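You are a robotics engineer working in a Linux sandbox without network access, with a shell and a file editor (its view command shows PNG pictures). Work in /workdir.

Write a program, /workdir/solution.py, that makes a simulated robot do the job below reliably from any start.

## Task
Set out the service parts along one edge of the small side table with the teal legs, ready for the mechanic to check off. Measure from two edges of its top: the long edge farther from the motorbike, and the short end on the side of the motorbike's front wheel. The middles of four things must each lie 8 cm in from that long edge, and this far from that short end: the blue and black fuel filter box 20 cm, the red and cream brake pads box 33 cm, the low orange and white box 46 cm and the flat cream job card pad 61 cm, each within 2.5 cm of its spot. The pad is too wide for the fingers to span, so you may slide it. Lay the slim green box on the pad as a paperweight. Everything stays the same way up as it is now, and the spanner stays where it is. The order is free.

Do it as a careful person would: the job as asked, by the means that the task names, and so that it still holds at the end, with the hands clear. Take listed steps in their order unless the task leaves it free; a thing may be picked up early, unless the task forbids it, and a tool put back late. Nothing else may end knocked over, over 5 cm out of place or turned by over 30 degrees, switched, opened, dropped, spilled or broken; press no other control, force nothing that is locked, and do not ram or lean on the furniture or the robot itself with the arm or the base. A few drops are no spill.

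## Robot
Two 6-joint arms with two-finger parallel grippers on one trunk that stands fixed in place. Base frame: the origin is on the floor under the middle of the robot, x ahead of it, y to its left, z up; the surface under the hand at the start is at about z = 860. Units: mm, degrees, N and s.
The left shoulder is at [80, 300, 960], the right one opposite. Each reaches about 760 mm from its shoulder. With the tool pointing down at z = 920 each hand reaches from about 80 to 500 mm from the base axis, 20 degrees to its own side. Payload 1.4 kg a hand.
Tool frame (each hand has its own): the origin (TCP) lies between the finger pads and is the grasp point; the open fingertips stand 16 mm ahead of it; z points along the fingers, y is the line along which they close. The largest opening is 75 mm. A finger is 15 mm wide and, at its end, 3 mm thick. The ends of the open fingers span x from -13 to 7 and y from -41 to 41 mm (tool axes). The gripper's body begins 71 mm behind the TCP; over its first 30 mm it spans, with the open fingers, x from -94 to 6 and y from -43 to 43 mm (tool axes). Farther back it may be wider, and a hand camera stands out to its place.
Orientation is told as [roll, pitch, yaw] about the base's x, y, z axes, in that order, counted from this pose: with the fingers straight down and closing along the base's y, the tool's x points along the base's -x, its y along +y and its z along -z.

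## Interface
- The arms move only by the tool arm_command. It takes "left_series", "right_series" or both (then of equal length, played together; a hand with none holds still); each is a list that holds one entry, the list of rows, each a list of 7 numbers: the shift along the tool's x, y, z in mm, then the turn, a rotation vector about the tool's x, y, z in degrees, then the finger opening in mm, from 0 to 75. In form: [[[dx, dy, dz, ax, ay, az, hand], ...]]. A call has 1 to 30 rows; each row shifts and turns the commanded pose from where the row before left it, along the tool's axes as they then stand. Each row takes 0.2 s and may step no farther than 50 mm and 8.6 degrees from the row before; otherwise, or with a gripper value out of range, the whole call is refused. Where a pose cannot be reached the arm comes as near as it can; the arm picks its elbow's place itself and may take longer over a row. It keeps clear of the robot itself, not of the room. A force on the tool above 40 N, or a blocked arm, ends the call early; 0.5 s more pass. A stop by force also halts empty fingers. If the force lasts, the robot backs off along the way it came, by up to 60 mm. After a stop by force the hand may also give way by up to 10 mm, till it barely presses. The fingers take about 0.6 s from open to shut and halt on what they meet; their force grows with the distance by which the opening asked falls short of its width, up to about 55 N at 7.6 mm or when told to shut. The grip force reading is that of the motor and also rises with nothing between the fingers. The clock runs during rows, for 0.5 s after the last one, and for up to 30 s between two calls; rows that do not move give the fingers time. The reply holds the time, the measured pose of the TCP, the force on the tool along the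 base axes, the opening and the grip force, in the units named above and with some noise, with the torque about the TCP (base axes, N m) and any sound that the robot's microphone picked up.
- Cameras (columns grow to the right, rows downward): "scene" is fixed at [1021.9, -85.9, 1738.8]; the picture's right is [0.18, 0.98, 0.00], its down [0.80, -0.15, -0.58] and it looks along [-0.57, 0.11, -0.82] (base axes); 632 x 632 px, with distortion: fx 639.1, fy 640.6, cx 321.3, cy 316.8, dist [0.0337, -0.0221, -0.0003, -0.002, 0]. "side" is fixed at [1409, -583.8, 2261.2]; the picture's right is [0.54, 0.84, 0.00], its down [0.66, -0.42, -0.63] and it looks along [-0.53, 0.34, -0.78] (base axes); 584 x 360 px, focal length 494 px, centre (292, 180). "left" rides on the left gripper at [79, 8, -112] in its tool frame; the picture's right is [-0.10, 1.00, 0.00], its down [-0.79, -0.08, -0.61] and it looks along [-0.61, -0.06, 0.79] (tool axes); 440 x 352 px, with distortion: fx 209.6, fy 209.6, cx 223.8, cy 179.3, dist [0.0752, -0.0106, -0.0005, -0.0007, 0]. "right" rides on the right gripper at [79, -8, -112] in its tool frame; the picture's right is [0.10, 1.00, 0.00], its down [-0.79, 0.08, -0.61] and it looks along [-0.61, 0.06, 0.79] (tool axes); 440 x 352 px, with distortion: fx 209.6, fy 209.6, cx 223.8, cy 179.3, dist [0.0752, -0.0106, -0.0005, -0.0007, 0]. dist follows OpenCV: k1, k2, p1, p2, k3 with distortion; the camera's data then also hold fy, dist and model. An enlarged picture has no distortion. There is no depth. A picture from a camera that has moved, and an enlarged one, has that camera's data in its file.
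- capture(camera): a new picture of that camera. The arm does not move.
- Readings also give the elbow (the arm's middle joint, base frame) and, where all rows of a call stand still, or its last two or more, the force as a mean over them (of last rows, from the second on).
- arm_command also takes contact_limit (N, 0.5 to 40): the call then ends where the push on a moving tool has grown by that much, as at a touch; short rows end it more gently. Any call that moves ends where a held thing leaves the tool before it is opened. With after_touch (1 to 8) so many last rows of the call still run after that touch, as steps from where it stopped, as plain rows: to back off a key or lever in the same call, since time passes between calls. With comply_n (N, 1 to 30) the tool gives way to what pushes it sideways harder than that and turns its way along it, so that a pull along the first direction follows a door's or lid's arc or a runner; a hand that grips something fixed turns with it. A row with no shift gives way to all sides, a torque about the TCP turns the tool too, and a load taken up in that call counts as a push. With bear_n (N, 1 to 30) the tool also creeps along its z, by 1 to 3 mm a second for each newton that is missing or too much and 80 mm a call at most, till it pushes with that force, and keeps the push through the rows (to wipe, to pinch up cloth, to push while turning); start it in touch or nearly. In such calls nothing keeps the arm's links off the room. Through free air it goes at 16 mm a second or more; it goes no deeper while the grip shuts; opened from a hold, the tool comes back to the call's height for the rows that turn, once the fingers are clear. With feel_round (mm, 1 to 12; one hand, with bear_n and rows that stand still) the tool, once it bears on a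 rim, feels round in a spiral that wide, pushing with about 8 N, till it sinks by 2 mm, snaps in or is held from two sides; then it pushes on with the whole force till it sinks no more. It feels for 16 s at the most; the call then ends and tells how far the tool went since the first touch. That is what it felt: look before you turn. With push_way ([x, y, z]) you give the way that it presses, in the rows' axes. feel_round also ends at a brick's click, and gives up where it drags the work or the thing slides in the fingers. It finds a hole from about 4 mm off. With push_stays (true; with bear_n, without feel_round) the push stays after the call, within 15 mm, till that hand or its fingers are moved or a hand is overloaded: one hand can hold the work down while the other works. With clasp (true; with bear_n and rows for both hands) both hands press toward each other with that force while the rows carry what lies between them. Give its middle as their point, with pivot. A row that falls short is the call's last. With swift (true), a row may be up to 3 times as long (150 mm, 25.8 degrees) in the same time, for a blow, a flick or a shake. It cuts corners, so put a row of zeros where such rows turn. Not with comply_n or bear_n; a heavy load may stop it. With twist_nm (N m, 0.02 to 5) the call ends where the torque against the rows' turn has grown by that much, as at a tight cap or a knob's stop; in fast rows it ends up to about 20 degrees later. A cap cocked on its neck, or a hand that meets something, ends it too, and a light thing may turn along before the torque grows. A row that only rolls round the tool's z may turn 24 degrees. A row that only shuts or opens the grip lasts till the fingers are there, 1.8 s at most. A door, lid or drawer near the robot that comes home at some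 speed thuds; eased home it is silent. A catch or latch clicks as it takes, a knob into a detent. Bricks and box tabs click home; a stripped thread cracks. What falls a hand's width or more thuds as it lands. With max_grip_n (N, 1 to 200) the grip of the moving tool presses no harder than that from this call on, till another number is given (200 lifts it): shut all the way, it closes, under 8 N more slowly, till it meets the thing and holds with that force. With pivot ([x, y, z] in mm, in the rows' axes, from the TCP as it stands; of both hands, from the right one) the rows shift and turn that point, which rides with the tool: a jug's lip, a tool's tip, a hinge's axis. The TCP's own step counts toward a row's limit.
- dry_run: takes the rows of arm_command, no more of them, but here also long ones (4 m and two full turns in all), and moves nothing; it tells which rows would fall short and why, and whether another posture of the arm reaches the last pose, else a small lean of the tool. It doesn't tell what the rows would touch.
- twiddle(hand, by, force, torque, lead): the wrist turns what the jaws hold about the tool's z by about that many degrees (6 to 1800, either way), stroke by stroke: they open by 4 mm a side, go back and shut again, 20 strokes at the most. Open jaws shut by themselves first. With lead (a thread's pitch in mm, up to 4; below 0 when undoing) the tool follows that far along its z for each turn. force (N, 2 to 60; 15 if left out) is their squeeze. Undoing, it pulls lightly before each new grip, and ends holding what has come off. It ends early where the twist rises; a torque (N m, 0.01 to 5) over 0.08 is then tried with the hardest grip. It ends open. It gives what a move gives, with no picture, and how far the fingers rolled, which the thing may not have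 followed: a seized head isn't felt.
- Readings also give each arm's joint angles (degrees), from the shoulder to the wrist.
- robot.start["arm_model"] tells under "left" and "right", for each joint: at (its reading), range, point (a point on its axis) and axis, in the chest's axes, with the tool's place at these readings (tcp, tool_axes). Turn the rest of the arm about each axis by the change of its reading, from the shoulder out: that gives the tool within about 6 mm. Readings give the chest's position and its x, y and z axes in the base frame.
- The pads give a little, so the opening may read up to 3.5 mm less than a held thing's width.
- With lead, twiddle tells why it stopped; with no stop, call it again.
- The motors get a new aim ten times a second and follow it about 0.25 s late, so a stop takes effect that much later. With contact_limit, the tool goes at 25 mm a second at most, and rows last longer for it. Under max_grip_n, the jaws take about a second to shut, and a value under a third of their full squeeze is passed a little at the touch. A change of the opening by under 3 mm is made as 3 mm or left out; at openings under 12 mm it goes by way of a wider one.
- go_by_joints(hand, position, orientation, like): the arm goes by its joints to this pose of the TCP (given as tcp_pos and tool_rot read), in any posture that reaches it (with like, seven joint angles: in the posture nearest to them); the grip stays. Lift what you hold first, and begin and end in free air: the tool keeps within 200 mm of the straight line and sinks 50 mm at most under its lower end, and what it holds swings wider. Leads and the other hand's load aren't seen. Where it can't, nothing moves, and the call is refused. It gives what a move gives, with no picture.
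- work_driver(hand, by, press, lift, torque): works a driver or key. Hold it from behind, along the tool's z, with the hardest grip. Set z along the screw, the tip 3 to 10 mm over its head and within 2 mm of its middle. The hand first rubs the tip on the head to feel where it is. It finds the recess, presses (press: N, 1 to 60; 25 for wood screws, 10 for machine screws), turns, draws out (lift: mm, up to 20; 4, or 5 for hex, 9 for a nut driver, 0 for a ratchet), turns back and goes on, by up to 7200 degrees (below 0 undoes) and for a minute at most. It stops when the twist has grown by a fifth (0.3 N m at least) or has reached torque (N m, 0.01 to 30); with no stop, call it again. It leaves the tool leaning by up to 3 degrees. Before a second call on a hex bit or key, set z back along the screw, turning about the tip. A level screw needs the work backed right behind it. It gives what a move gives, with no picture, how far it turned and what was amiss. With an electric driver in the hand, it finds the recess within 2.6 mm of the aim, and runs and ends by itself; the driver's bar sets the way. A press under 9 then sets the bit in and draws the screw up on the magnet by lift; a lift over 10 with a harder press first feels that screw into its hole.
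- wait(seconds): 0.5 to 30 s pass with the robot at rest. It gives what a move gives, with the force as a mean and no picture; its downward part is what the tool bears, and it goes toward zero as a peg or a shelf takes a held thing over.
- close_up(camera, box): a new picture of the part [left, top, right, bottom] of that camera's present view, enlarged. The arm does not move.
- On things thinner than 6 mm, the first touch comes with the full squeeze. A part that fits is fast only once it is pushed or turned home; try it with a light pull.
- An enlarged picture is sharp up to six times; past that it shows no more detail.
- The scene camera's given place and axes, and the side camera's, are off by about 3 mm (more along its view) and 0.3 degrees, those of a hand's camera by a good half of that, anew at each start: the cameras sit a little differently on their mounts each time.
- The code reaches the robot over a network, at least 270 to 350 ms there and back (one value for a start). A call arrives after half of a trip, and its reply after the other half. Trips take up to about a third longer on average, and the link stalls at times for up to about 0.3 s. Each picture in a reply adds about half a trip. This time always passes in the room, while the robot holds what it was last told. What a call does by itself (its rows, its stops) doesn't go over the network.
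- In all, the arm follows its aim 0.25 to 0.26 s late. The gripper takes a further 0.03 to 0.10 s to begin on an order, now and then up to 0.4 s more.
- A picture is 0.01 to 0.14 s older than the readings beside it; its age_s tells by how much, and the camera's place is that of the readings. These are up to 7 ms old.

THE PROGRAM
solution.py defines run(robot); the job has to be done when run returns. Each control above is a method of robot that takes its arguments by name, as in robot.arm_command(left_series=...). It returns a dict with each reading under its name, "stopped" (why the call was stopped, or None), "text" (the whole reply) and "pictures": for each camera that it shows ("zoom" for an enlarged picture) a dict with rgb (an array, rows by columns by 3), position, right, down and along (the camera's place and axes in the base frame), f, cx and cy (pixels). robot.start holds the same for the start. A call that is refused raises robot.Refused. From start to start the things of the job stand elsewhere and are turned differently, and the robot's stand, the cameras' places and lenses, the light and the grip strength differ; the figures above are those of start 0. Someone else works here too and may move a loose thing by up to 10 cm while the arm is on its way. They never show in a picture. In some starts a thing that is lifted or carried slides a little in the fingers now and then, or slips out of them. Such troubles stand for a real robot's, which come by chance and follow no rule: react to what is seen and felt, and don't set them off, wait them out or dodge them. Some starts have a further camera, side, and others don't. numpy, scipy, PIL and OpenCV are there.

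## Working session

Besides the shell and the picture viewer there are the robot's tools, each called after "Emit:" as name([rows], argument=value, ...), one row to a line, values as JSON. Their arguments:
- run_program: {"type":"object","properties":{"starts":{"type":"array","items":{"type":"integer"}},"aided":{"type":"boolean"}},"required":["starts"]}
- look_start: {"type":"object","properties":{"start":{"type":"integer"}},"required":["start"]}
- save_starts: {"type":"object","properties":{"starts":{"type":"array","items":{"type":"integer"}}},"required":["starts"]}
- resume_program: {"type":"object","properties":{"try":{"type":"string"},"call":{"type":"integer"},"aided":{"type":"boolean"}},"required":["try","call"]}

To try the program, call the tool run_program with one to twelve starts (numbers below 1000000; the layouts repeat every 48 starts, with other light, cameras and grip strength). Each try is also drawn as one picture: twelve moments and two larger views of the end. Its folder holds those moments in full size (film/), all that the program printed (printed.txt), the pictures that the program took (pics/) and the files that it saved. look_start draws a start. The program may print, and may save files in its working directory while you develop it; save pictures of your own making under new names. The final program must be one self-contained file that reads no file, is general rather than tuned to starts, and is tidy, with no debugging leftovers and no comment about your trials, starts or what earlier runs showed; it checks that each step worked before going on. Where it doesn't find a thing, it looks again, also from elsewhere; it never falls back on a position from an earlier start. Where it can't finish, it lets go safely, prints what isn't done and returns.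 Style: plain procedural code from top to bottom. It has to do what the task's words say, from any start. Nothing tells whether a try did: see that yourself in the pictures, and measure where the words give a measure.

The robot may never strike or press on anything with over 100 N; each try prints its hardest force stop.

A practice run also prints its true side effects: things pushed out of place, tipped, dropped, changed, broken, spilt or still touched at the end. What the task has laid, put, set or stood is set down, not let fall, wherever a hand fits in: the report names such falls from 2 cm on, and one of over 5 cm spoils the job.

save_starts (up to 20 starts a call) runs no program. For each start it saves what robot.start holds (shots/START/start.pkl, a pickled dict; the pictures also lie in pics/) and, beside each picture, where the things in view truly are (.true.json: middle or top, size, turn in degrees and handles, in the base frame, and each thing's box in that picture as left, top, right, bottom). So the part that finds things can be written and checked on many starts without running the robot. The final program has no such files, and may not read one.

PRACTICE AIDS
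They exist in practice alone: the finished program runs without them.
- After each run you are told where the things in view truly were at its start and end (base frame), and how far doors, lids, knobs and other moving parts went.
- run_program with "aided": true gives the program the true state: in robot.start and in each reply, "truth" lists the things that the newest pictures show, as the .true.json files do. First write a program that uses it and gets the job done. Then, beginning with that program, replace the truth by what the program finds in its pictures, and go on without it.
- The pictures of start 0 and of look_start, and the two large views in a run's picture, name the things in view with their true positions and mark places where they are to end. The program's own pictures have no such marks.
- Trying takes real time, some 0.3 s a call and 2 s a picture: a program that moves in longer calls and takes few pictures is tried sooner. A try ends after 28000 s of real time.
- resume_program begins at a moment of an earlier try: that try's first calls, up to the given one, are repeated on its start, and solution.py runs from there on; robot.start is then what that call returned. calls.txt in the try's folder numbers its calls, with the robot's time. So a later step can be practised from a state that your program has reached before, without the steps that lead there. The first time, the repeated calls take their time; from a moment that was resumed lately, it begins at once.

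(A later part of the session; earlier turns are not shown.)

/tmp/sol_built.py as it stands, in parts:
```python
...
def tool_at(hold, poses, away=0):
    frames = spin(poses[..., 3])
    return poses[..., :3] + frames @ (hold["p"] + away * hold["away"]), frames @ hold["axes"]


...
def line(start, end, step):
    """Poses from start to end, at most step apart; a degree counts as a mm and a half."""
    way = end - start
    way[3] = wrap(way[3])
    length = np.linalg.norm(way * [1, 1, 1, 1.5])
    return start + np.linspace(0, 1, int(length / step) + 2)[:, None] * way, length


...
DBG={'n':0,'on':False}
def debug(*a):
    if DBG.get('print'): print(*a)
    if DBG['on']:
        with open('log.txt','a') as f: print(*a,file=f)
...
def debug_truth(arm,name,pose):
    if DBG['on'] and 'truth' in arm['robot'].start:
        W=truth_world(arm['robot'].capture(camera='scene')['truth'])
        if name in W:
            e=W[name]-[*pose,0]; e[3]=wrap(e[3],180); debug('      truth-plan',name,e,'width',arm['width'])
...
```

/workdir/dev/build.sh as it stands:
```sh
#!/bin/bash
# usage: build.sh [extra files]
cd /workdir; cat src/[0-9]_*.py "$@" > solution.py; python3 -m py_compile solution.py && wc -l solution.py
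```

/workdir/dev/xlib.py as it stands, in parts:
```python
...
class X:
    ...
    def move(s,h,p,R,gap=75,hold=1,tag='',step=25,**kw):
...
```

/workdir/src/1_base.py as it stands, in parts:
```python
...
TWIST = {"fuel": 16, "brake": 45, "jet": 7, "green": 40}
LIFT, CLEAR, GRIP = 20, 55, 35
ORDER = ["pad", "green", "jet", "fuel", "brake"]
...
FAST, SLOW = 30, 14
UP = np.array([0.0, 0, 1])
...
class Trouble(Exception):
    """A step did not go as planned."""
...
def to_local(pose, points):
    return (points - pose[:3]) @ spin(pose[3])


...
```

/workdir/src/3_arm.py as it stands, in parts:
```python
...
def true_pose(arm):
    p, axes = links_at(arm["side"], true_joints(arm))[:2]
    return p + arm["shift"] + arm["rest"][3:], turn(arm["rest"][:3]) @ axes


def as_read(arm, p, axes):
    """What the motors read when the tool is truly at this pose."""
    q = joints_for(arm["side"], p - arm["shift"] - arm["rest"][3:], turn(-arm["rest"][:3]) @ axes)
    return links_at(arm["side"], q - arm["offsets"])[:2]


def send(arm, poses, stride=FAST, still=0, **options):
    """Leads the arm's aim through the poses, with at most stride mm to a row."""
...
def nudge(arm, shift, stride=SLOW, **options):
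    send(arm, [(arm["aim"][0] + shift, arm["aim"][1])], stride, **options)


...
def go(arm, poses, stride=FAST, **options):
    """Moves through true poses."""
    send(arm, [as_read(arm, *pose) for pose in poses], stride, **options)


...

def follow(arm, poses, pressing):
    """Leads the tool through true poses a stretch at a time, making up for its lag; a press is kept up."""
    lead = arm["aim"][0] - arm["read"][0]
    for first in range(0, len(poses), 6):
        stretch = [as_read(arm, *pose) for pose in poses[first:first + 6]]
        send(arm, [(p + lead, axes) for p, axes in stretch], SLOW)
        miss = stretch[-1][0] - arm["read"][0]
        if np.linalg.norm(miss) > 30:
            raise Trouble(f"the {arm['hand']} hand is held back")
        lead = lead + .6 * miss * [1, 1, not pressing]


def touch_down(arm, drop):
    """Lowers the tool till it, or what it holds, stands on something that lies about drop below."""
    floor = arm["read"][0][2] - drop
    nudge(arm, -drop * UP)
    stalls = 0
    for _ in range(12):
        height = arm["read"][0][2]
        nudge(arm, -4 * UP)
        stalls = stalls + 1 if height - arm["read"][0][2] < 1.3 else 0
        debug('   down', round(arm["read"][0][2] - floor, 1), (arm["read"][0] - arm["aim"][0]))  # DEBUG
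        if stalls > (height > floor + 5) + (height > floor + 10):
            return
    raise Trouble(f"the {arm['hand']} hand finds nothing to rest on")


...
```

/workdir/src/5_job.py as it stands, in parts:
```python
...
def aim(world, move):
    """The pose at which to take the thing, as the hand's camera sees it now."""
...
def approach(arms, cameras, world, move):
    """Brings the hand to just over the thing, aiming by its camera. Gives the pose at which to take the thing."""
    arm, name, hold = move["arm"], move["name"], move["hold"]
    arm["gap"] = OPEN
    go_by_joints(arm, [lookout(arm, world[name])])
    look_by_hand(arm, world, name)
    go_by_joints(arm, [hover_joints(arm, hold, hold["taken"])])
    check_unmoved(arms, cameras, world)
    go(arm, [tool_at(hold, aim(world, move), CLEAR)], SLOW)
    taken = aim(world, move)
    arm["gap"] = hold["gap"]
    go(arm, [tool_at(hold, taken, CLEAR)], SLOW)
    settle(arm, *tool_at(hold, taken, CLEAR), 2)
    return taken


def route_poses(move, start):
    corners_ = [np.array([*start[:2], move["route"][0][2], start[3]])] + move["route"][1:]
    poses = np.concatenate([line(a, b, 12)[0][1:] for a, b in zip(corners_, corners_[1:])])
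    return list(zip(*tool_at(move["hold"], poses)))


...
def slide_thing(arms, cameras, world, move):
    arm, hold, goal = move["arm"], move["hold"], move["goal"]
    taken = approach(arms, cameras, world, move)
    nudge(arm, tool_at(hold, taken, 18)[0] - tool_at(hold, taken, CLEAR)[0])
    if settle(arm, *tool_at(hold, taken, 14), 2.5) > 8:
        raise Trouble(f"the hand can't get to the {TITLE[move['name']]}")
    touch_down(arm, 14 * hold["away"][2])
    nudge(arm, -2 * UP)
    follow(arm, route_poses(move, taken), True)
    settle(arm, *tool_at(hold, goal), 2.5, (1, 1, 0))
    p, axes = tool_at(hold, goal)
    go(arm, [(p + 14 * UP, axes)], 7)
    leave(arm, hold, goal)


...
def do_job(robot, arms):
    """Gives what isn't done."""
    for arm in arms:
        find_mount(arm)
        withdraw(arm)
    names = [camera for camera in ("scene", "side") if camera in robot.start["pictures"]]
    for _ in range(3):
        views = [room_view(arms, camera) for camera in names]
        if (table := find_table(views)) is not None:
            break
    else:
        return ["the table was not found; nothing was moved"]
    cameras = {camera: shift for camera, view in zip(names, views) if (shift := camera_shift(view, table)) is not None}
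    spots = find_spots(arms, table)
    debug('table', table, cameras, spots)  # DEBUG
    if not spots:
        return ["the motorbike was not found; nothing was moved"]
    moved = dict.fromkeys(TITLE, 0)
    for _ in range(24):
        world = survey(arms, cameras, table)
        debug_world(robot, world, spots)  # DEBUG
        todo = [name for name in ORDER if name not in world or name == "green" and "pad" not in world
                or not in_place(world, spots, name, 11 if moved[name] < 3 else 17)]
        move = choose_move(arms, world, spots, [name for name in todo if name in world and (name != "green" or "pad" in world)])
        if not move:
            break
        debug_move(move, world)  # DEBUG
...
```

```bash
cd /workdir/runs; for s in 1 2 3 4 5 6 7 8; do echo "== $s"; grep -E "^bike|^MOVE" 010_start$s/log.txt | sed -E 's/route.*//' ; done; grep -B14 -A3 "held thing left" 010_start3/log.txt | cut -c1-220 | head -60
```

```text
== 1
bike 6355 776.987025627226 859.9295386716364 -243.32650447105362
MOVE pad slide left lean 15.0 twist 0.0 p [-1.9 -1.1 21.6] gap 56.0 cost 1.1 
MOVE green carry left lean 42.0 twist 0.0 p [ 0.  0. 10.] gap 75.0 cost 2.5 
MOVE jet carry right lean 52.0 twist -7.0 p [-12.   0.   8.] gap 75.0 cost 5.8 
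MOVE fuel carry right lean 15.0 twist 0.0 p [0. 0. 3.] gap 75.0 cost 0.9 
MOVE brake carry right lean 52.0 twist -27.0 p [ 0.   0.  20.5] gap 75.0 cost 7.0 
== 2
bike 6627 830.7553578780464 945.6173744915014 -189.80849023589857
MOVE pad slide left lean 15.0 twist 0.0 p [-1.5 -1.5 21.6] gap 56.0 cost 1.5 
MOVE pad slide left lean 15.0 twist 0.0 p [-1.1 -1.9 21.6] gap 56.0 cost 2.0 
MOVE green carry left lean 42.0 twist -20.0 p [ 0.  0. 10.] gap 75.0 cost 6.2 
MOVE jet carry left lean 52.0 twist 7.0 p [0. 0. 8.] gap 75.0 cost 4.4 
MOVE fuel carry right lean 30.0 twist 0.0 p [0. 0. 3.] gap 75.0 cost 1.5 
MOVE brake carry right lean 42.0 twist -27.0 p [ 0.   0.  20.5] gap 75.0 cost 6.6 
== 3
bike 6420 809.6476256657891 890.3785708011477 -227.20253063338447
MOVE pad slide left lean 30.0 twist 0.0 p [ 2.3  0.6 21.6] gap 56.0 cost 2.9 
MOVE green carry left lean 42.0 twist -10.0 p [ 0.  0. 10.] gap 75.0 cost 4.3 
MOVE green carry left lean 42.0 twist -20.0 p [ 0.  0. 10.] gap 75.0 cost 6.5 
MOVE green carry left lean 42.0 twist -10.0 p [ 0.  0. 10.] gap 75.0 cost 3.1 
MOVE jet carry left lean 42.0 twist 0.0 p [0. 0. 8.] gap 75.0 cost 1.6 
MOVE fuel carry right lean 52.0 twist 0.0 p [0. 0. 3.] gap 75.0 cost 2.8 
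MOVE brake carry right lean 42.0 twist -27.0 p [ 0.   0.  20.5] gap 75.0 cost 6.4 
MOVE brake carry left lean 30.0 twist 0.0 p [ 0.   0.  20.5] gap 75.0 cost 0.6 
== 4
bike 6583 833.2485542849954 965.5697386177565 -178.49674114466447
MOVE pad slide left lean 15.0 twist 0.0 p [-1.5 -1.5 21.6] gap 56.0 cost 1.0 
MOVE green carry left lean 42.0 twist 0.0 p [ 0.  0. 10.] gap 75.0 cost 2.7 
MOVE fuel carry left lean 30.0 twist 0.0 p [0. 0. 3.] gap 75.0 cost 2.2 
MOVE brake carry left lean 70.0 twist 27.0 p [ 0.   0.  20.5] gap 75.0 cost 8.7 
MOVE pad slide left lean 15.0 twist 0.0 p [-0.  -2.1 21.6] gap 56.0 cost 11.1 
MOVE jet slide left lean 42.0 twist 0.0 p [-1.5  5.7 31.2] gap 26.0 cost 7.2 
MOVE jet slide left lean 42.0 twist 0.0 p [-1.5  5.7 31.2] gap 26.0 cost 7.3 
MOVE jet slide left lean 30.0 twist 0.0 p [-0.6  2.3 32.1] gap 26.0 cost 4.6 
MOVE jet carry left lean 42.0 twist -7.0 p [0. 0. 8.] gap 75.0 cost 1.8 
== 5
bike 6577 808.8897654618484 918.5763926990282 -185.18496755440347
MOVE pad slide left lean 15.0 twist 0.0 p [-1.5 -1.5 21.6] gap 56.0 cost 3.0 
MOVE green carry left lean 42.0 twist 0.0 p [ 0.  0. 10.] gap 75.0 cost 3.1 
MOVE jet carry left lean 42.0 twist 0.0 p [0. 0. 8.] gap 75.0 cost 1.5 
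MOVE brake carry right lean 52.0 twist -18.0 p [ 0.   0.  20.5] gap 75.0 cost 6.1 
MOVE fuel carry right lean 42.0 twist 0.0 p [0. 0. 3.] gap 75.0 cost 2.4 
== 6
bike 6532 810.650695444531 904.5790919911674 -203.601526784851
MOVE pad slide left lean 15.0 twist 0.0 p [-1.9 -1.1 21.6] gap 56.0 cost 1.2 
MOVE brake carry right lean 42.0 twist -9.0 p [ 0.   0.  20.5] gap 75.0 cost 2.4 
MOVE jet carry right lean 52.0 twist 0.0 p [0. 0. 8.] gap 75.0 cost 4.3 
MOVE fuel carry right lean 42.0 twist 0.0 p [0. 0. 3.] gap 75.0 cost 2.5 
MOVE fuel carry right lean 42.0 twist 0.0 p [0. 0. 3.] gap 75.0 cost 4.5 
MOVE green carry left lean 52.0 twist 30.0 p [25.2 -0.  10. ] gap 75.0 cost 14.9 
== 7
bike 6574 808.6096001364199 904.7547107300442 -207.17008383749626
MOVE pad slide left lean 30.0 twist 0.0 p [ 2.1  1.2 21.6] gap 56.0 cost 2.8 
MOVE green carry left lean 42.0 twist 0.0 p [ 0.  0. 10.] gap 75.0 cost 3.1 
MOVE jet carry left lean 42.0 twist 0.0 p [0. 0. 8.] gap 75.0 cost 1.9 
MOVE fuel carry right lean 30.0 twist 0.0 p [0. 0. 3.] gap 75.0 cost 1.3 
MOVE brake carry right lean 52.0 twist -27.0 p [ 0.   0.  20.5] gap 75.0 cost 7.4 
== 8
bike 6459 807.4407610549467 895.3969833853154 -213.62511243985873
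MOVE pad slide left lean 30.0 twist 0.0 p [ 2.3  0.6 21.6] gap 56.0 cost 2.8 
MOVE pad slide left lean 15.0 twist 0.0 p [ 0.6 -2.1 21.6] gap 56.0 cost 3.2 
MOVE green carry left lean 52.0 twist 0.0 p [ 0.  0. 10.] gap 75.0 cost 6.2 
MOVE jet carry left lean 42.0 twist 0.0 p [0. 0. 8.] gap 75.0 cost 2.0 
MOVE fuel carry right lean 30.0 twist 0.0 p [0. 0. 3.] gap 75.0 cost 2.7 
MOVE brake carry right lean 30.0 twist -27.0 p [ 0.   0.  20.5] gap 75.0 cost 6.3 
left_grip_force: 0.0
left_joint angles: [18.2, 43.4, 0.0, 64.1, 61.2, 133.4, 70.5]
left_elbow: [251.1, 237.0, 1151.9]
right_tcp_pos: [216.1, -429.4, 1009.9]
right_tool_rot: [0.1, -5.1, -40.1]
right_contact_force: [-0.6, -0.8, -0.2]
right_wrist_torque: [0.02, 0.01, -0.01]
right_finger_gap: 74.9
right_grip_force: 0.1
right_joint angles: [-39.8, -9.8, 0.0, 106.0, 78.6, 89.9, 0.3]
right_elbow: [40.9, -284.0, 1220.0]
left joints allow a turn about the tool's z of: [190.0, -40.0]
chest position: [-0.1, 0.2, 960.1]
chest axes: [[1.0, 0.0, 0.0], [0.0, 1.0, 0.0], [0.0, 0.0, 1.0]]
stopped in row 1 (left hand): the held thing left the tool; the commanded pose is now the measured one
      truth-plan green [  9.7  -0.1   0.  -26.4   0. ] width 0.0
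   find {'green': (1.06, 1.03, 0.84), 'fuel': (1.04, 0.81, 0.87), 'pad': (1.05, 1.0, 0.92), 'brake': (1.05, 1.25, 0.71), 'jet': (1.05, 1.06, 0.77)}
world {'green': array([542., 233.,  51.]), 'fuel': array([626., -23.,  -1.]), 'pad': array([410., 260.,  86.]), 'brake': array([ 576., -217.,   91.]), 'jet': array([526., 115., 150.]), 'spanner': array([708.,  18.,  88.]
```

View /workdir/runs/010_start4/film.png

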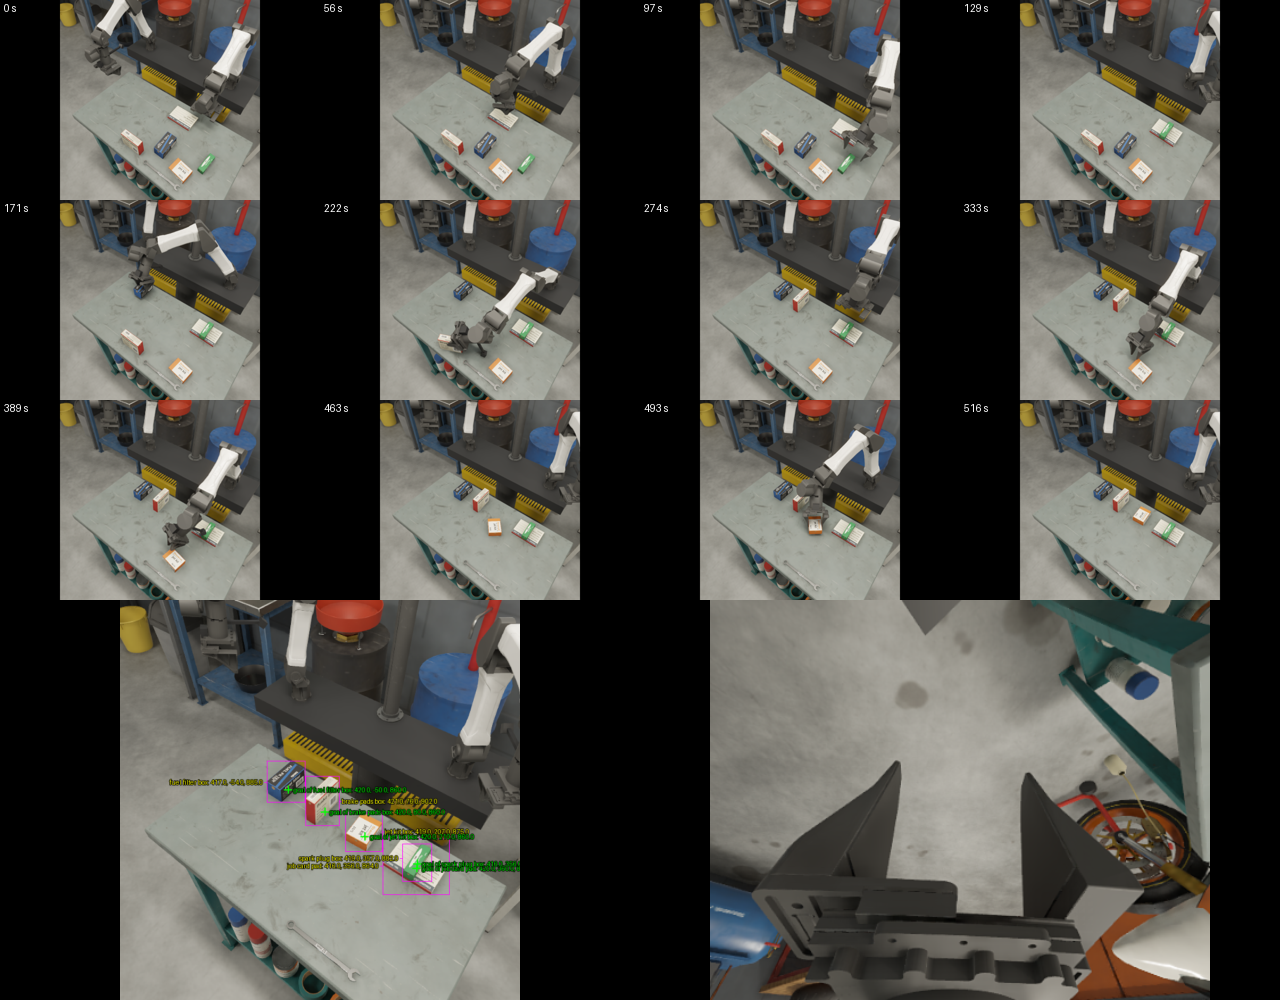

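```bash
cd /workdir/runs; grep -vE "^   find|^(left|right|chest|time)" 010_start4/log.txt | cut -c1-250 | sed -n '24,80p'; echo; grep -vE "^   find|^(left|right|chest|time)" 010_start3/log.txt | cut -c1-230 | sed -n '10,32p'
```

```text
   look 11 [-0.1  0.5 -0.3  0.6  1.9  0.4] chi 1.8 table 0.82 {'fuel': (1.02, 1.68, 0.9), 'brake': (0.63, 0.58, 0.76), 'jet': (1.03, 0.88, 0.88)}
   look 12 [0.2 0.7 0.  0.8 1.  0.9] chi 2.4 table 0.85 {'fuel': (1.02, 2.08, 0.88), 'brake': (0.52, 0.5, 0.81), 'jet': (1.01, 0.79, 0.75)}
   grip 2.3 49.7 35.2 [-1.  -1.5 -1.8]
      truth-plan fuel [-6.4  2.   0.   0.3  0. ] width 49.7
      truth-plan fuel [-9.4  2.  -5.   0.3  2. ] width 49.7
      truth-plan fuel [-4.8  3.  -2.   0.2  2. ] width 49.7
   down 2.7 [0.3 2.  5.6]
      truth-plan fuel [-1.8  2.   0.   0.2  0. ] width 74.6
world {'green': array([429., 345.,   0.]), 'fuel': array([419., -60.,   2.]), 'pad': array([427., 344.,  89.]), 'brake': array([693., 121.,  90.]), 'jet': array([658., 352.,  83.]), 'spanner': array([714., 296.,  92.])} off {'fuel': 4, 'brake': 278, 
MOVE brake carry left lean 70.0 twist 27.0 p [ 0.   0.  20.5] gap 75.0 cost 8.7 route [[700.0, 123.0, 922.0, 117.0], [419.0, 74.0, 922.0, 180.0]] t 188.8
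   look 14 [-0.4  0.  -0.3  2.1  0.7  1.3] chi 1.6 table 0.87 {'brake': (1.03, 0.4, 0.85), 'jet': (0.87, 0.89, 0.93)}
   look 15 [ 0.5 -0.3 -0.4 -1.  -3.1  0. ] chi 1.7 table 0.88 {'brake': (0.5, 0.26, 0.84)}
   look 16 [0.7 0.  0.2 0.2 2.1 1.8] chi 2.5 table 0.99 {'brake': (0.72, 0.45, 0.81)}
   grip 2.5 29.6 32.9 [2.1 0.1 1.7]
      truth-plan brake [-3.7  2.3  0.  -1.8  0. ] width 29.6
      truth-plan brake [-3.7  2.3 -5.   1.2  1. ] width 29.3
      truth-plan brake [ -4.2   5.  -13.    0.2   2. ] width 29.2
   down 13.4 [2.2 1.4 7.1]
   down 12.8 [ 3.   1.5 10.5]
      truth-plan brake [1.8 2.  0.  0.2 0. ] width 75.0
world {'green': array([429., 345.,   0.]), 'fuel': array([418., -61.,   2.]), 'pad': array([427., 344.,  89.]), 'brake': array([425.,  72.,   0.]), 'jet': array([658., 352.,  83.]), 'spanner': array([717., 296.,  88.])} off {'fuel': 5, 'brake': 6, 'j
MOVE pad slide left lean 15.0 twist 0.0 p [-0.  -2.1 21.6] gap 56.0 cost 11.1 route [[427.0, 344.0, 864.0, 89.0], [420.0, 354.0, 864.0, 90.0]] t 257.2
   look 18 [-0.4 -0.8  0.4  2.  -0.7 -5.3] chi 6.2 table 0.77 {'green': (1.07, 1.05, 0.96), 'pad': (0.77, 0.66, 0.76), 'brake': (0.12, 0.86, 0.77), 'jet': (0.41, 0.51, 0.69)}
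   look 19 [-0.1 -0.1 -0.2  0.  -2.  -2.4] chi 1.1 table 0.78 {'green': (1.04, 1.1, 0.93), 'pad': (0.82, 0.53, 0.73), 'brake': (0.15, 0.86, 0.77), 'jet': (1.06, 0.8, 0.86)}
   look 20 [-0.1 -0.1 -0.   0.1 -0.9 -0.3] chi 0.2 table 0.87 {'green': (1.04, 1.08, 0.91), 'pad': (0.79, 0.46, 0.81), 'jet': (0.79, 0.7, 0.85)}
   down 0.6 [2.2 0.4 5.3]
   down 0.3 [2.3 0.6 9. ]
world {'green': array([425., 354.,   2.]), 'fuel': array([418., -61.,   2.]), 'pad': array([423., 353.,  91.]), 'brake': array([425.,  72.,   0.]), 'jet': array([658., 352.,  83.]), 'spanner': array([717., 296.,  88.])} off {'fuel': 5, 'brake': 6, 'j
MOVE jet slide left lean 42.0 twist 0.0 p [-1.5  5.7 31.2] gap 26.0 cost 7.2 route [[658.0, 352.0, 875.0, 83.0], [636.0, 323.0, 875.0, 83.0], [576.0, 218.0, 875.0, 368.0], [561.0, 204.0, 875.0, 360.0]] t 300.2
   look 22 [-0.3  0.1  0.3  1.5  2.5 -1.8] chi 1.4 table 0.84 {'jet': (1.05, 0.86, 0.85)}
   look 23 [-0.3  0.5 -0.1  1.   0.2  0.6] chi 1.5 table 0.92 {'jet': (1.03, 0.76, 0.85)}
   look 24 [-0.3  0.9 -0.3 -0.1 -0.   2.9] chi 5.7 table 0.87 {'jet': (1.03, 0.75, 0.79)}
   down 1.2 [0.5 0.4 7.4]
   down -1.7 [1.9 0.4 8.5]
   down -2.5 [ 3.8  0.9 11.7]
world {'green': array([426., 354.,   2.]), 'fuel': array([418., -61.,   2.]), 'pad': array([423., 353.,  91.]), 'brake': array([425.,  72.,   0.]), 'jet': array([660., 352.,  83.]), 'spanner': array([717., 296.,  88.])} off {'fuel': 5, 'brake': 6, 'j
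MOVE jet slide left lean 42.0 twist 0.0 p [-1.5  5.7 31.2] gap 26.0 cost 7.3 route [[660.0, 352.0, 875.0, 83.0], [636.0, 308.0, 875.0, 83.0], [576.0, 218.0, 875.0, 368.0], [561.0, 204.0, 875.0, 360.0]] t 354.0
   look 26 [ 0.1 -0.2  0.2  3.6  1.3 -0.6] chi 1.7 table 0.85 {'jet': (1.04, 0.75, 0.85)}
   look 27 [-0.2  0.4 -0.1  0.3 -0.   0.4] chi 0.8 table 0.93 {'jet': (1.04, 0.62, 0.91)}
   look 28 [-0.2  0.6 -0.2  0.3 -0.1  1.6] chi 2.4 table 0.9 {'jet': (1.03, 0.58, 0.68)}
   down 4.1 [ 1.3 -0.2  4.4]
world {'green': array([425., 354.,   2.]), 'fuel': array([418., -61.,   2.]), 'pad': array([423., 353.,  91.]), 'brake': array([425.,  72.,   0.]), 'jet': array([631., 294.,  78.]), 'spanner': array([717., 296.,  88.])} off {'fuel': 5, 'brake': 6, 'j
MOVE jet slide left lean 30.0 twist 0.0 p [-0.6  2.3 32.1] gap 26.0 cost 4.6 route [[631.0, 294.0, 875.0, 78.0], [501.0, 204.0, 875.0, 360.0]] t 407.6
   look 30 [ 0.1 -0.1 -0.   2.7  0.5 -0.1] chi 0.9 table 0.91 {'jet': (1.03, 0.73, 0.85)}
   look 31 [-0.1 -0.  -0.1  0.8  0.4  0. ] chi 0.2 table 0.94 {'jet': (1.04, 0.75, 0.79)}
   look 32 [-0.2  0.9 -0.1 -2.9  0.6  3.6] chi 5.6 table 0.91 {'jet': (1.02, 0.64, 0.93)}
   down 3.3 [1.5 0.3 7.9]
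   down 3.3 [ 1.4  0.9 11.9]
world {'green': array([426., 354.,   2.]), 'fuel': array([418., -61.,   2.]), 'pad': array([423., 353.,  91.]), 'brake': array([425.,  72.,   0.]), 'jet': array([502., 212.,  40.]), 'spanner': array([715., 296.,  88.])} off {'fuel': 5, 'brake': 6, 'j
MOVE jet carry left lean 42.0 twist -7.0 p [0. 0. 8.] gap 75.0 cost 1.8 route [[503.0, 211.0, 895.0, 33.0], [420.0, 204.0, 895.0, 360.0]] t 462.3
   look 34 [ 0.6 -0.8 -0.1  0.1 -2.6 -0.6] chi 3.9 table 0.91 {'green': (0.24, 0.99, 0.96), 'fuel': (0.04, 1.46, 0.99), 'pad': (0.12, 0.54, 0.9), 'brake': (0.75, 0.77, 0.75), 'jet': (1.03, 0.98, 0.89)}
   look 35 [-0.8 -0.2  0.  -1.3 -1.4  0.2] chi 2.0 table 0.84 {'green': (1.06, 1.04, 0.69), 'pad': (0.57, 0.9, 0.85), 'brake': (0.01, 0.84, 0.64), 'jet': (1.03, 1.26, 0.7)}
   look 36 [-0.6  0.1 -0.1 -2.3 -2.1  0.5] chi 1.9 table 0.86 {'green': (0.48, 0.95, 0.75), 'pad': (0.36, 0.85, 0.96), 'jet': (1.02, 1.37, 0.78)}
   grip 0.5 61.0 35.1 [-0.8  0.6 -0.5]
      truth-plan jet [-7.   6.5  0.   5.2  0. ] width 61.0
      truth-plan jet [-7.   6.5 -2.   5.2  2. ] width 61.0
      truth-plan jet [-7.7  3.   0.   5.2  3. ] width 61.0

MOVE green carry left lean 42.0 twist -10.0 p [ 0.  0. 10.] gap 75.0 cost 4.3 route [[575.0, 309.0, 902.0, 68.0], [410.0, 260.0, 902.0, 360.0]] t 92.6
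   look 6 [-1.  -0.3  0.3 -0.3  7.6  2.1] chi 6.6 table 0.85 {'green': (1.03, 0.98, 0.79), 'fuel': (0.37, 0.58, 0.62), 'jet': (0.85, 1.15, 0.62)}
   look 7 [-1.2 -0.5  0.2  0.4 -0.8 -3.3] chi 5.7 table 0.66 {'green': (1.02, 1.1, 0.74), 'pad': (0.0, 0.41, 0.71)}
   look 8 [ 0.4 -1.3  0.1  8.3  4.8  8.3] chi 13.1 table 0.02 {'green': (1.03, 0.78, 0.43)}
      truth-plan green [-32.7 -80.9   0.    0.2   0. ] width 74.9
world {'green': array([536., 231.,  78.]), 'fuel': array([626., -23.,  -1.]), 'pad': array([410., 260.,  86.]), 'brake': array([ 576., -217.,   91.]), 'jet': array([526., 115., 150.]), 'spanner': array([708.,  18.,  88.])} off {'f
MOVE green carry left lean 42.0 twist -20.0 p [ 0.  0. 10.] gap 75.0 cost 6.5 route [[539.0, 230.0, 902.0, 58.0], [410.0, 260.0, 902.0, 360.0]] t 122.2
   look 10 [-0.7 -0.2 -0.6  0.6  1.3  0.9] chi 0.2 table 0.84 {'green': (1.07, 0.93, 0.79), 'fuel': (0.83, 0.91, 0.8), 'pad': (0.28, 0.71, 0.7), 'brake': (0.13, 1.91, 0.92), 'jet': (0.98, 1.25, 0.68)}
   look 11 [-1.2 -0.5  0.1 -3.6  0.  -0.6] chi 5.0 table 0.83 {'green': (1.04, 1.02, 0.73), 'pad': (0.33, 0.94, 0.8), 'jet': (0.11, 1.16, 0.91)}
   look 12 [-0.4 -0.1 -0.1 -3.  -1.4 -1.5] chi 2.0 table 0.76 {'green': (1.03, 1.04, 0.64), 'pad': (0.16, 0.68, 0.7), 'jet': (0.13, 1.02, 0.86)}
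   grip 1.3 25.4 32.7 [-0.5  0.3 -2.8]
      truth-plan green [ 2.5 -2.4  0.   0.   0. ] width 25.4
      truth-plan green [  6.5   0.6 -29.   -6.    0. ] width 26.4
stopped in row 1 (left hand): the held thing left the tool; the commanded pose is now the measured one
      truth-plan green [  9.7  -0.1   0.  -26.4   0. ] width 0.0
world {'green': array([542., 233.,  51.]), 'fuel': array([626., -23.,  -1.]), 'pad': array([410., 260.,  86.]), 'brake': array([ 576., -217.,   91.]), 'jet': array([526., 115., 150.]), 'spanner': array([708.,  18.,  88.])} off {'f
MOVE green carry left lean 42.0 twist -10.0 p [ 0.  0. 10.] gap 75.0 cost 3.1 route [[543.0, 232.0, 902.0, 41.0], [410.0, 260.0, 902.0, 360.0]] t 169.1
   look 14 [ 0.6  0.1 -0.1  1.   2.4  0.7] chi 1.8 table 0.83 {'green': (1.05, 0.99, 0.79), 'fuel': (0.93, 0.91, 0.76), 'pad': (0.26, 0.52, 0.84), 'jet': (1.03, 1.23, 0.71)}
   look 15 [-0.3 -0.   0.2 -0.4  1.6 -1.1] chi 0.8 table 0.86 {'green': (1.03, 1.06, 0.67), 'pad': (0.09, 0.65, 0.75), 'jet': (0.34, 1.15, 0.78)}
   look 16 [-0.1 -0.1 -0.2 -1.2 -1.7 -0.9] chi 0.6 table 0.82 {'green': (1.04, 1.06, 0.65), 'jet': (0.21, 1.17, 0.74)}
   grip 0.7 25.4 32.7 [-0.3  0.2 -1.7]
      truth-plan green [ 4.  -0.1  0.  -0.7  0. ] width 25.4
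      truth-plan green [ 4.  -1.1 -3.  -0.7  1. ] width 25.4
```

```bash
cd /workdir/runs; grep -n "" 010_start4/calls.txt | sed -n '168,186p' | cut -c1-420; grep -E "^world|MOVE pad" 010_start2/log.txt 010_start8/log.txt | sed -E "s/world.*'pad': array\(([^)]*)\).*off/\1/" | cut -c1-260 | head -30; grep -A6 "MOVE pad" 010_start8/log.txt | cut -c1-200
```

```text
168:168 329.1 s arm_command
169:169 330.1 s arm_command
170:170 332.8 s arm_command
171:171 336.0 s arm_command
172:172 339.1 s arm_command
173:173 340.4 s arm_command
174:174 342.2 s arm_command
175:175 344.9 s arm_command
176:176 351.7 s arm_command
177:177 354.0 s arm_command
178:178 354.3 s capture
179:179 363.0 s arm_command
180:180 363.3 s capture
181:181 366.3 s arm_command
182:182 366.6 s capture
183:183 367.3 s capture
184:184 369.6 s arm_command
185:185 369.9 s capture
186:186 371.9 s arm_command
010_start2/log.txt:[423.,  14.,  90.] {'fuel': 156, 'brake': 294, 'jet': 231, 'pad': 245}
010_start2/log.txt:MOVE pad slide left lean 15.0 twist 0.0 p [-1.5 -1.5 21.6] gap 56.0 cost 1.5 route [[423.0, 14.0, 864.0, 90.0], [416.0, 259.0, 864.0, 90.0]] t 36.1
010_start2/log.txt:[456.,  -0.,  86.] {'fuel': 155, 'brake': 294, 'jet': 231, 'pad': 262}
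010_start2/log.txt:MOVE pad slide left lean 15.0 twist 0.0 p [-1.1 -1.9 21.6] gap 56.0 cost 2.0 route [[456.0, -0.0, 864.0, 86.0], [416.0, 259.0, 864.0, 90.0]] t 81.6
010_start2/log.txt:[419., 254.,  90.] {'fuel': 156, 'brake': 294, 'jet': 230, 'pad': 5}
010_start2/log.txt:[423., 254.,  90.] {'fuel': 156, 'brake': 294, 'jet': 231, 'pad': 8}
010_start2/log.txt:[423., 254.,  90.] {'fuel': 156, 'brake': 294, 'jet': 3, 'pad': 8}
010_start2/log.txt:[423., 254.,  90.] {'fuel': 4, 'brake': 294, 'jet': 3, 'pad': 8}
010_start2/log.txt:[423., 254.,  90.] {'fuel': 4, 'brake': 3, 'jet': 3, 'pad': 8}
010_start8/log.txt:[438., -82.,  90.] {'fuel': 194, 'brake': 272, 'jet': 199, 'pad': 343}
010_start8/log.txt:MOVE pad slide left lean 30.0 twist 0.0 p [ 2.3  0.6 21.6] gap 56.0 cost 2.8 route [[438.0, -82.0, 864.0, 90.0], [413.0, 260.0, 864.0, 90.0]] t 37.4
010_start8/log.txt:[493., 286.,  53.] {'fuel': 194, 'brake': 272, 'jet': 199, 'pad': 84}
010_start8/log.txt:MOVE pad slide left lean 15.0 twist 0.0 p [ 0.6 -2.1 21.6] gap 56.0 cost 3.2 route [[493.0, 286.0, 864.0, 53.0], [413.0, 260.0, 864.0, 90.0]] t 91.2
010_start8/log.txt:[416., 262.,  69.] {'fuel': 194, 'brake': 272, 'jet': 199, 'pad': 4}
010_start8/log.txt:[417., 262.,  70.] {'fuel': 194, 'brake': 272, 'jet': 199, 'pad': 4}
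010_start8/log.txt:[417., 262.,  69.] {'fuel': 194, 'brake': 272, 'jet': 3, 'pad': 4}
010_start8/log.txt:[417., 262.,  70.] {'fuel': 4, 'brake': 271, 'jet': 3, 'pad': 4}
010_start8/log.txt:[417., 262.,  70.] {'fuel': 4, 'brake': 3, 'jet': 3, 'pad': 4}
MOVE pad slide left lean 30.0 twist 0.0 p [ 2.3  0.6 21.6] gap 56.0 cost 2.8 route [[438.0, -82.0, 864.0, 90.0], [413.0, 260.0, 864.0, 90.0]] t 37.4
   look 2 [-0.2  0.  -1.1  1.9 -3.  -1.9] chi 0.3 table 0.63 {'fuel': (0.8, 0.78, 0.75), 'pad': (1.02, 1.05, 0.81), 'brake': (1.04, 0.64, 0.81), 'jet': (0.73, 1.06, 0.61)}
   look 3 [ 1.2 -0.3  0.4 -3.4 -1.4  4. ] chi 6.7 table 0.69 {'fuel': (0.85, 0.71, 0.63), 'pad': (1.02, 0.96, 0.81), 'brake': (0.86, 0.61, 0.84)}
   look 4 [ 0.6 -0.3  0.  -0.   1.5 -0.2] chi 1.5 table 0.65 {'fuel': (0.56, 0.38, 0.7), 'pad': (1.02, 0.78, 0.88), 'brake': (0.96, 0.6, 0.83)}
   down 0.9 [ 4.3 -1.8  9.8]
   down 0.5 [ 6.3 -3.4 13.4]
   find {'green': (1.06, 0.89, 0.66), 'fuel': (1.02, 1.04, 0.59), 'pad': (1.03, 1.06, 0.92), 'brake': (1.02, 1.08, 0.66), 'jet': (1.02, 1.1, 0.63)}
--
MOVE pad slide left lean 15.0 twist 0.0 p [ 0.6 -2.1 21.6] gap 56.0 cost 3.2 route [[493.0, 286.0, 864.0, 53.0], [413.0, 260.0, 864.0, 90.0]] t 91.2
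   look 6 [-0.8 -0.5  0.8 -1.3  0.8  2.3] chi 3.6 table 0.72 {'fuel': (0.1, 1.12, 0.99), 'pad': (1.02, 1.01, 0.67), 'jet': (0.82, 1.34, 0.61)}
   look 7 [-0.4 -0.  -0.2 -0.3  1.2 -0.9] chi 0.8 table 0.85 {'green': (1.15, 0.72, 0.65), 'fuel': (0.85, 0.77, 0.86), 'pad': (1.03, 0.88, 0.76), 'brake': (0.29, 1.3, 0.32)}
   look 8 [-0.3 -0.3 -0.1 -0.9  2.4 -1.3] chi 1.5 table 0.93 {'green': (0.88, 0.9, 0.71), 'fuel': (0.92, 0.52, 0.78), 'pad': (1.02, 0.74, 0.87)}
   down -0.2 [ 0.  -0.1  8.7]
   down -0.3 [ 0.1 -0.4 12.6]
   find {'green': (1.06, 0.89, 0.65), 'fuel': (1.02, 1.04, 0.6), 'pad': (1.05, 1.04, 0.9), 'brake': (1.02, 1.08, 0.65), 'jet': (1.02, 1.1, 0.65)}
```

```bash
cd /workdir; cat > dev/ed.py <<'E'
def sub(f,a,b,n=1):
    f='/workdir/src/'+f; s=open(f).read(); assert s.count(a)>=1,(f,a); open(f,'w').write(s.replace(a,b) if n==0 else s.replace(a,b,n))
def between(f,a,b,new):
    f='/workdir/src/'+f; s=open(f).read(); i=s.index(a); j=s.index(b,i+1) if b else len(s); open(f,'w').write(s[:i]+new+s[j:])
E
cd dev; python3 - <<'E'
from ed import *
between('3_arm.py','def follow(','def touch_down','''def follow(arm, poses, pressing):
    """Leads the tool on from the first true pose through the others, making up for its lag; a press is kept up."""
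    poses = [as_read(arm, *pose) for pose in poses]
    lead, miss = arm["aim"][0] - arm["read"][0], poses[0][0] - arm["read"][0]
    for first in range(1, len(poses), 5):
        if pressing:
            lead[2] = -miss[2] - PRESS
        stretch = poses[first:first + 5]
        send(arm, [(p + lead, axes) for p, axes in stretch], SLOW)
        miss = stretch[-1][0] - arm["read"][0]
        if pressing: debug('   drag', miss, arm["read"][0] - arm["aim"][0], arm["reply"][arm["hand"] + "_contact_force"])  # DEBUG
        if np.linalg.norm(miss) > 30:
            raise Trouble(f"the {arm['hand']} hand is off its way")
        lead += .6 * miss


''')
sub('1_base.py','LIFT, CLEAR, GRIP = 20, 55, 35','LIFT, CLEAR, PRESS, GRIP = 20, 55, 14, 35')
sub('5_job.py','''    poses = np.concatenate([line(a, b, 12)[0][1:] for a, b in zip(corners_, corners_[1:])])
''','''    poses = np.vstack([corners_[0], *(line(a, b, 12)[0][1:] for a, b in zip(corners_, corners_[1:]))])
''')
sub('5_job.py','''    nudge(arm, -2 * UP)
    follow(arm, route_poses(move, taken), True)
''','''    taken = aim(world, move)
    move["hold"] = hold = {**hold, "p": to_local(taken, true_pose(arm)[0])}
    debug('   pressed at', hold["p"]); debug_truth(arm, move["name"], taken)  # DEBUG
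    follow(arm, route_poses(move, taken), True)
''')
sub('5_job.py','''    p, axes = tool_at(hold, goal)
    go(arm, [(p + 14 * UP, axes)], 7)
''','''    debug_truth(arm, move["name"], goal)  # DEBUG
    nudge(arm, (PRESS + 12) * UP, 7)
''')
E
bash build.sh; grep -n "300.2" ../runs/010_start4/calls.txt
```

```text
1379 solution.py
152:152 300.2 s arm_command
```

Emit:
resume_program(try="010_start4", call=152, aided=true)

```text
start 4: the program ran to its end; ended at 304 s after 4 calls; force stops 0; side effects: none; picture: runs/011_start4/film.png
truly, at the start (base frame, mm): job card pad middle [419.0, 214.0, 864.0], turned -90.0 degrees; side table top top [550.0, 150.0, 860.0], turned 90.0 degrees; jet kit box middle [651.0, 356.0, 875.0], turned 83.0 degrees; spark plug box middle [558.0, 426.0, 873.0], turned 175.0 degrees; fuel filter box middle [602.0, 241.0, 885.0], turned 0.0 degrees; brake pads box middle [687.0, 125.0, 902.0], turned -90.0 degrees; 12 mm spanner middle [710.0, 300.0, 863.0], turned -90.0 degrees
truly, at the end (base frame, mm): job card pad middle [416.0, 356.0, 864.0], turned -89.0 degrees; side table top top [550.0, 150.0, 860.0], turned 90.0 degrees; jet kit box middle [651.0, 356.0, 875.0], turned 83.0 degrees; spark plug box middle [419.0, 357.0, 882.0], turned -178.0 degrees; fuel filter box middle [417.0, -54.0, 885.0], turned 0.0 degrees; brake pads box middle [421.0, 76.0, 902.0], turned 0.0 degrees
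Not done: the table was not found; nothing was moved
```

```bash
cd /workdir/runs; d=$(ls -d 011*); grep -vE "^   find|^(left|right|chest|time)" $d/log.txt | cut -c1-250 | sed -n '3,60p'
```

```text
grep: 011_start4/log.txt: No such file or directory
```

```bash
cd /workdir/dev; python3 - <<'E'
from ed import *
sub('5_job.py','''names = [camera for camera in ("scene", "side") if camera in robot.start["pictures"]]''','''names = ["scene", "side"] if "side" in robot.start["pictures"] else ["scene"]''')
E
bash build.sh
```

```text
1379 solution.py
```

Emit:
resume_program(try="010_start4", call=152, aided=true)

```text
start 4: the program ran to its end; ended at 1487 s after 647 calls; force stops 0; side effects: none; picture: runs/012_start4/film.png
truly, at the start (base frame, mm): job card pad middle [419.0, 214.0, 864.0], turned -90.0 degrees; side table top top [550.0, 150.0, 860.0], turned 90.0 degrees; jet kit box middle [651.0, 356.0, 875.0], turned 83.0 degrees; spark plug box middle [558.0, 426.0, 873.0], turned 175.0 degrees; fuel filter box middle [602.0, 241.0, 885.0], turned 0.0 degrees; brake pads box middle [687.0, 125.0, 902.0], turned -90.0 degrees; 12 mm spanner middle [710.0, 300.0, 863.0], turned -90.0 degrees
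truly, at the end (base frame, mm): job card pad middle [414.0, 355.0, 864.0], turned -141.0 degrees; side table top top [550.0, 150.0, 860.0], turned 90.0 degrees; jet kit box middle [675.0, 352.0, 875.0], turned 84.0 degrees; spark plug box middle [409.0, 353.0, 882.0], turned 123.0 degrees; fuel filter box middle [417.0, -54.0, 885.0], turned 0.0 degrees; brake pads box middle [421.0, 76.0, 902.0], turned 0.0 degrees
Trying again: the left hand is off its way
Trying again: the left hand is off its way
Trying again: the left hand is off its way
Trying again: the left hand is off its way
Trying again: the left hand is off its way
Trying again: the left hand is off its way
Trying again: the left hand is off its way
Trying again: the orange and white box is not where it was
Trying again: the left hand is off its way
Trying again: the left hand is off its way
Trying again: the left hand is off its way
Trying again: the orange and white box is not where it was
Not done: the orange and white box is not in its place
```

```bash
cd /workdir/runs; d=$(ls -d 012*); grep -vE "^   find|^(left|right|chest|time)" $d/log.txt | cut -c1-250 | sed -n '3,40p'
```

```text
world {'green': array([425., 354.,   2.]), 'fuel': array([418., -61.,   2.]), 'pad': array([422., 352.,  91.]), 'brake': array([424.,  71.,   0.]), 'jet': array([656., 352.,  84.]), 'spanner': array([714., 295.,  88.])} off {'fuel': 5, 'brake': 6, 'j
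MOVE jet slide left lean 42.0 twist 0.0 p [-1.5  5.7 31.2] gap 26.0 cost 7.3 route [[656.0, 352.0, 875.0, 84.0], [590.0, 233.0, 875.0, 414.0], [530.0, 173.0, 875.0, 360.0]] t 318.6
   look 2 [-2.6  2.3  0.2  6.6  1.2 -9.8] chi 4.2 table 0.79 {'jet': (1.05, 0.85, 0.72)}
   look 3 [-0.5  1.2  0.6  2.1 -3.1  1.3] chi 3.6 table 0.95 {'jet': (1.04, 0.75, 0.9)}
   look 4 [-0.2  1.2  0.1 -0.2 -3.1  4.8] chi 7.1 table 0.85 {'jet': (1.01, 0.73, 0.8)}
   down 1.6 [-2.1  4.2  4.2]
   down -1.2 [-2.1  4.3  5.4]
   down -1.6 [-0.5  4.6  9. ]
   look 5 [-0.2  1.3 -0.2 -3.8 -1.4  3.7] chi 8.9 table 0.84 {'jet': (0.94, 0.41, 0.89)}
   pressed at [-2.6 11.5 31.5]
      truth-plan jet [-4.   4.4  0.  -0.8  0. ] width 27.6
   drag [-8.4 -5.5 -0.5] [ 7.9 10.1 14.4] [8.6, 0.4, 2.4]
   drag [ 5.7 -1.2 21.1] [-1.1  9.1 -7.7] [5.7, -0.9, -1.0]
   drag [-13.9  -6.5  26.3] [15.1 15.1  8.8] [2.5, 0.6, 0.6]
      truth-plan jet [-2.7  4.   0.  -0.6  0. ] width 27.5
world {'green': array([425., 354.,   2.]), 'fuel': array([418., -61.,   2.]), 'pad': array([422., 352.,  91.]), 'brake': array([424.,  71.,   0.]), 'jet': array([658., 352.,  84.]), 'spanner': array([714., 295.,  92.])} off {'fuel': 5, 'brake': 6, 'j
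MOVE jet slide left lean 42.0 twist 0.0 p [-2.9  5.1 31.2] gap 26.0 cost 7.3 route [[658.0, 352.0, 875.0, 84.0], [636.0, 353.0, 875.0, 84.0], [560.0, 263.0, 875.0, 360.0]] t 363.6
   look 7 [ 0.2 -0.9  0.4  4.5  2.5 -1.2] chi 4.1 table 0.82 {'jet': (1.03, 0.72, 0.65)}
   look 8 [-0.1 -0.   0.1  1.8  0.3 -2.1] chi 0.8 table 0.87 {'jet': (1.03, 0.7, 0.77)}
   look 9 [ 0.   0.1 -0.2  1.7 -2.3  0. ] chi 0.7 table 0.89 {'jet': (1.02, 0.64, 0.71)}
   down 5.0 [-3.4  5.   3.7]
   down 1.4 [-3.5  5.2  4.1]
   down 1.4 [-2.8  5.8  8.1]
   look 10 [-0.7  0.4  0.4 -4.5  1.8  3.2] chi 6.2 table 0.75 {'jet': (0.94, 0.29, 0.73)}
   pressed at [-4.5 16.  31.7]
      truth-plan jet [-4.8  4.5  0.  -0.4  0. ] width 25.4
   drag [-12.5   3.4  -0. ] [ 9.8  2.3 14. ] [4.1, 0.6, 2.0]
   drag [ 8.4  1.4 20.8] [-3.7  2.3 -6.8] [7.1, -1.0, -1.0]
   drag [-4.5 -4.8 26.5] [4.1 7.7 8.3] [-3.2, -1.1, 0.2]
   drag [-9.  -7.8 25.8] [11.3 13.5 14.7] [-2.9, 0.3, 2.3]
      truth-plan jet [93.5 92.8  0.  83.2  0. ] width 25.2
world {'green': array([425., 354.,   2.]), 'fuel': array([418., -61.,   2.]), 'pad': array([422., 352.,  90.]), 'brake': array([424.,  71.,   0.]), 'jet': array([661., 352.,  83.]), 'spanner': array([716., 295.,  88.])} off {'fuel': 5, 'brake': 6, 'j
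MOVE jet slide left lean 42.0 twist 0.0 p [-4.2  4.2 31.2] gap 26.0 cost 7.3 route [[661.0, 352.0, 875.0, 83.0], [636.0, 323.0, 875.0, 83.0], [560.0, 203.0, 875.0, 360.0]] t 424.6
   look 12 [ 0.5 -0.6 -0.2  3.7  1.4 -1.8] chi 3.1 table 0.81 {'jet': (1.04, 0.67, 0.82)}
   look 13 [-0.1 -0.1 -0.5  2.   0.5 -0.8] chi 1.2 table 0.8 {'jet': (1.03, 0.82, 0.74)}
   look 14 [-0.2  0.  -0.8  1.3 -2.2 -1.3] chi 1.5 table 0.9 {'jet': (1.02, 0.81, 0.6)}
   down -0.6 [-2.8  3.2  4.7]
   down -0.8 [-1.2  3.4  8.5]
```

```bash
cd /workdir/dev; python3 - <<'E'
from ed import *
sub('3_arm.py','''            lead[2] = -miss[2] - PRESS
''','''            lead[2] = -miss[2] - press_depth(arm)
''')
sub('3_arm.py','''def follow(''','''def press_depth(arm):
    """How far below a thing to aim for a light press; the arm is the softer the farther it reaches."""
    return 5 + 11 * (np.linalg.norm(arm["read"][0][:2] - [60, 300 * arm["side"]]) / 370) ** 2


def follow(''')
sub('3_arm.py','''        stretch = poses[first:first + 5]
''','''        if pressing and first == 1:
            send(arm, [(poses[0][0] + lead, poses[0][1])], 7)
        stretch = poses[first:first + 5]
''')
sub('3_arm.py','''        if np.linalg.norm(miss) > 30:
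            raise Trouble(f"the {arm['hand']} hand is off its way")''','''        if np.linalg.norm(miss) > 35 or pressing and miss[2] > 18:
            raise Trouble(f"the {arm['hand']} hand is off its way")''')
sub('1_base.py','LIFT, CLEAR, PRESS, GRIP = 20, 55, 14, 35','LIFT, CLEAR, GRIP = 20, 55, 35')
sub('5_job.py','''nudge(arm, (PRESS + 12) * UP, 7)''','''nudge(arm, (press_depth(arm) + 12) * UP, 7)''')
sub('5_job.py','for _ in range(24):','for _ in range(DBG.get("rounds", 24)):')
E
echo 'DBG["rounds"]=3' > /tmp/x.py; bash build.sh /tmp/x.py
```

```text
1387 solution.py
```

Emit:
resume_program(try="010_start4", call=152, aided=true)

```text
start 4: the program ran to its end; ended at 462 s after 92 calls; force stops 0; side effects: none; picture: runs/013_start4/film.png
truly, at the start (base frame, mm): job card pad middle [419.0, 214.0, 864.0], turned -90.0 degrees; side table top top [550.0, 150.0, 860.0], turned 90.0 degrees; jet kit box middle [651.0, 356.0, 875.0], turned 83.0 degrees; spark plug box middle [558.0, 426.0, 873.0], turned 175.0 degrees; fuel filter box middle [602.0, 241.0, 885.0], turned 0.0 degrees; brake pads box middle [687.0, 125.0, 902.0], turned -90.0 degrees; 12 mm spanner middle [710.0, 300.0, 863.0], turned -90.0 degrees
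truly, at the end (base frame, mm): job card pad middle [384.0, 380.0, 864.0], turned -109.0 degrees; side table top top [550.0, 150.0, 860.0], turned 90.0 degrees; jet kit box middle [659.0, 357.0, 875.0], turned 82.0 degrees; spark plug box middle [383.0, 378.0, 882.0], turned 157.0 degrees; fuel filter box middle [417.0, -54.0, 885.0], turned 0.0 degrees; brake pads box middle [421.0, 76.0, 902.0], turned 0.0 degrees
Trying again: the left hand is off its way
Trying again: the left hand is off its way
Not done: the job card pad is not in its place; the green box is not in its place; the orange and white box is not in its place
```

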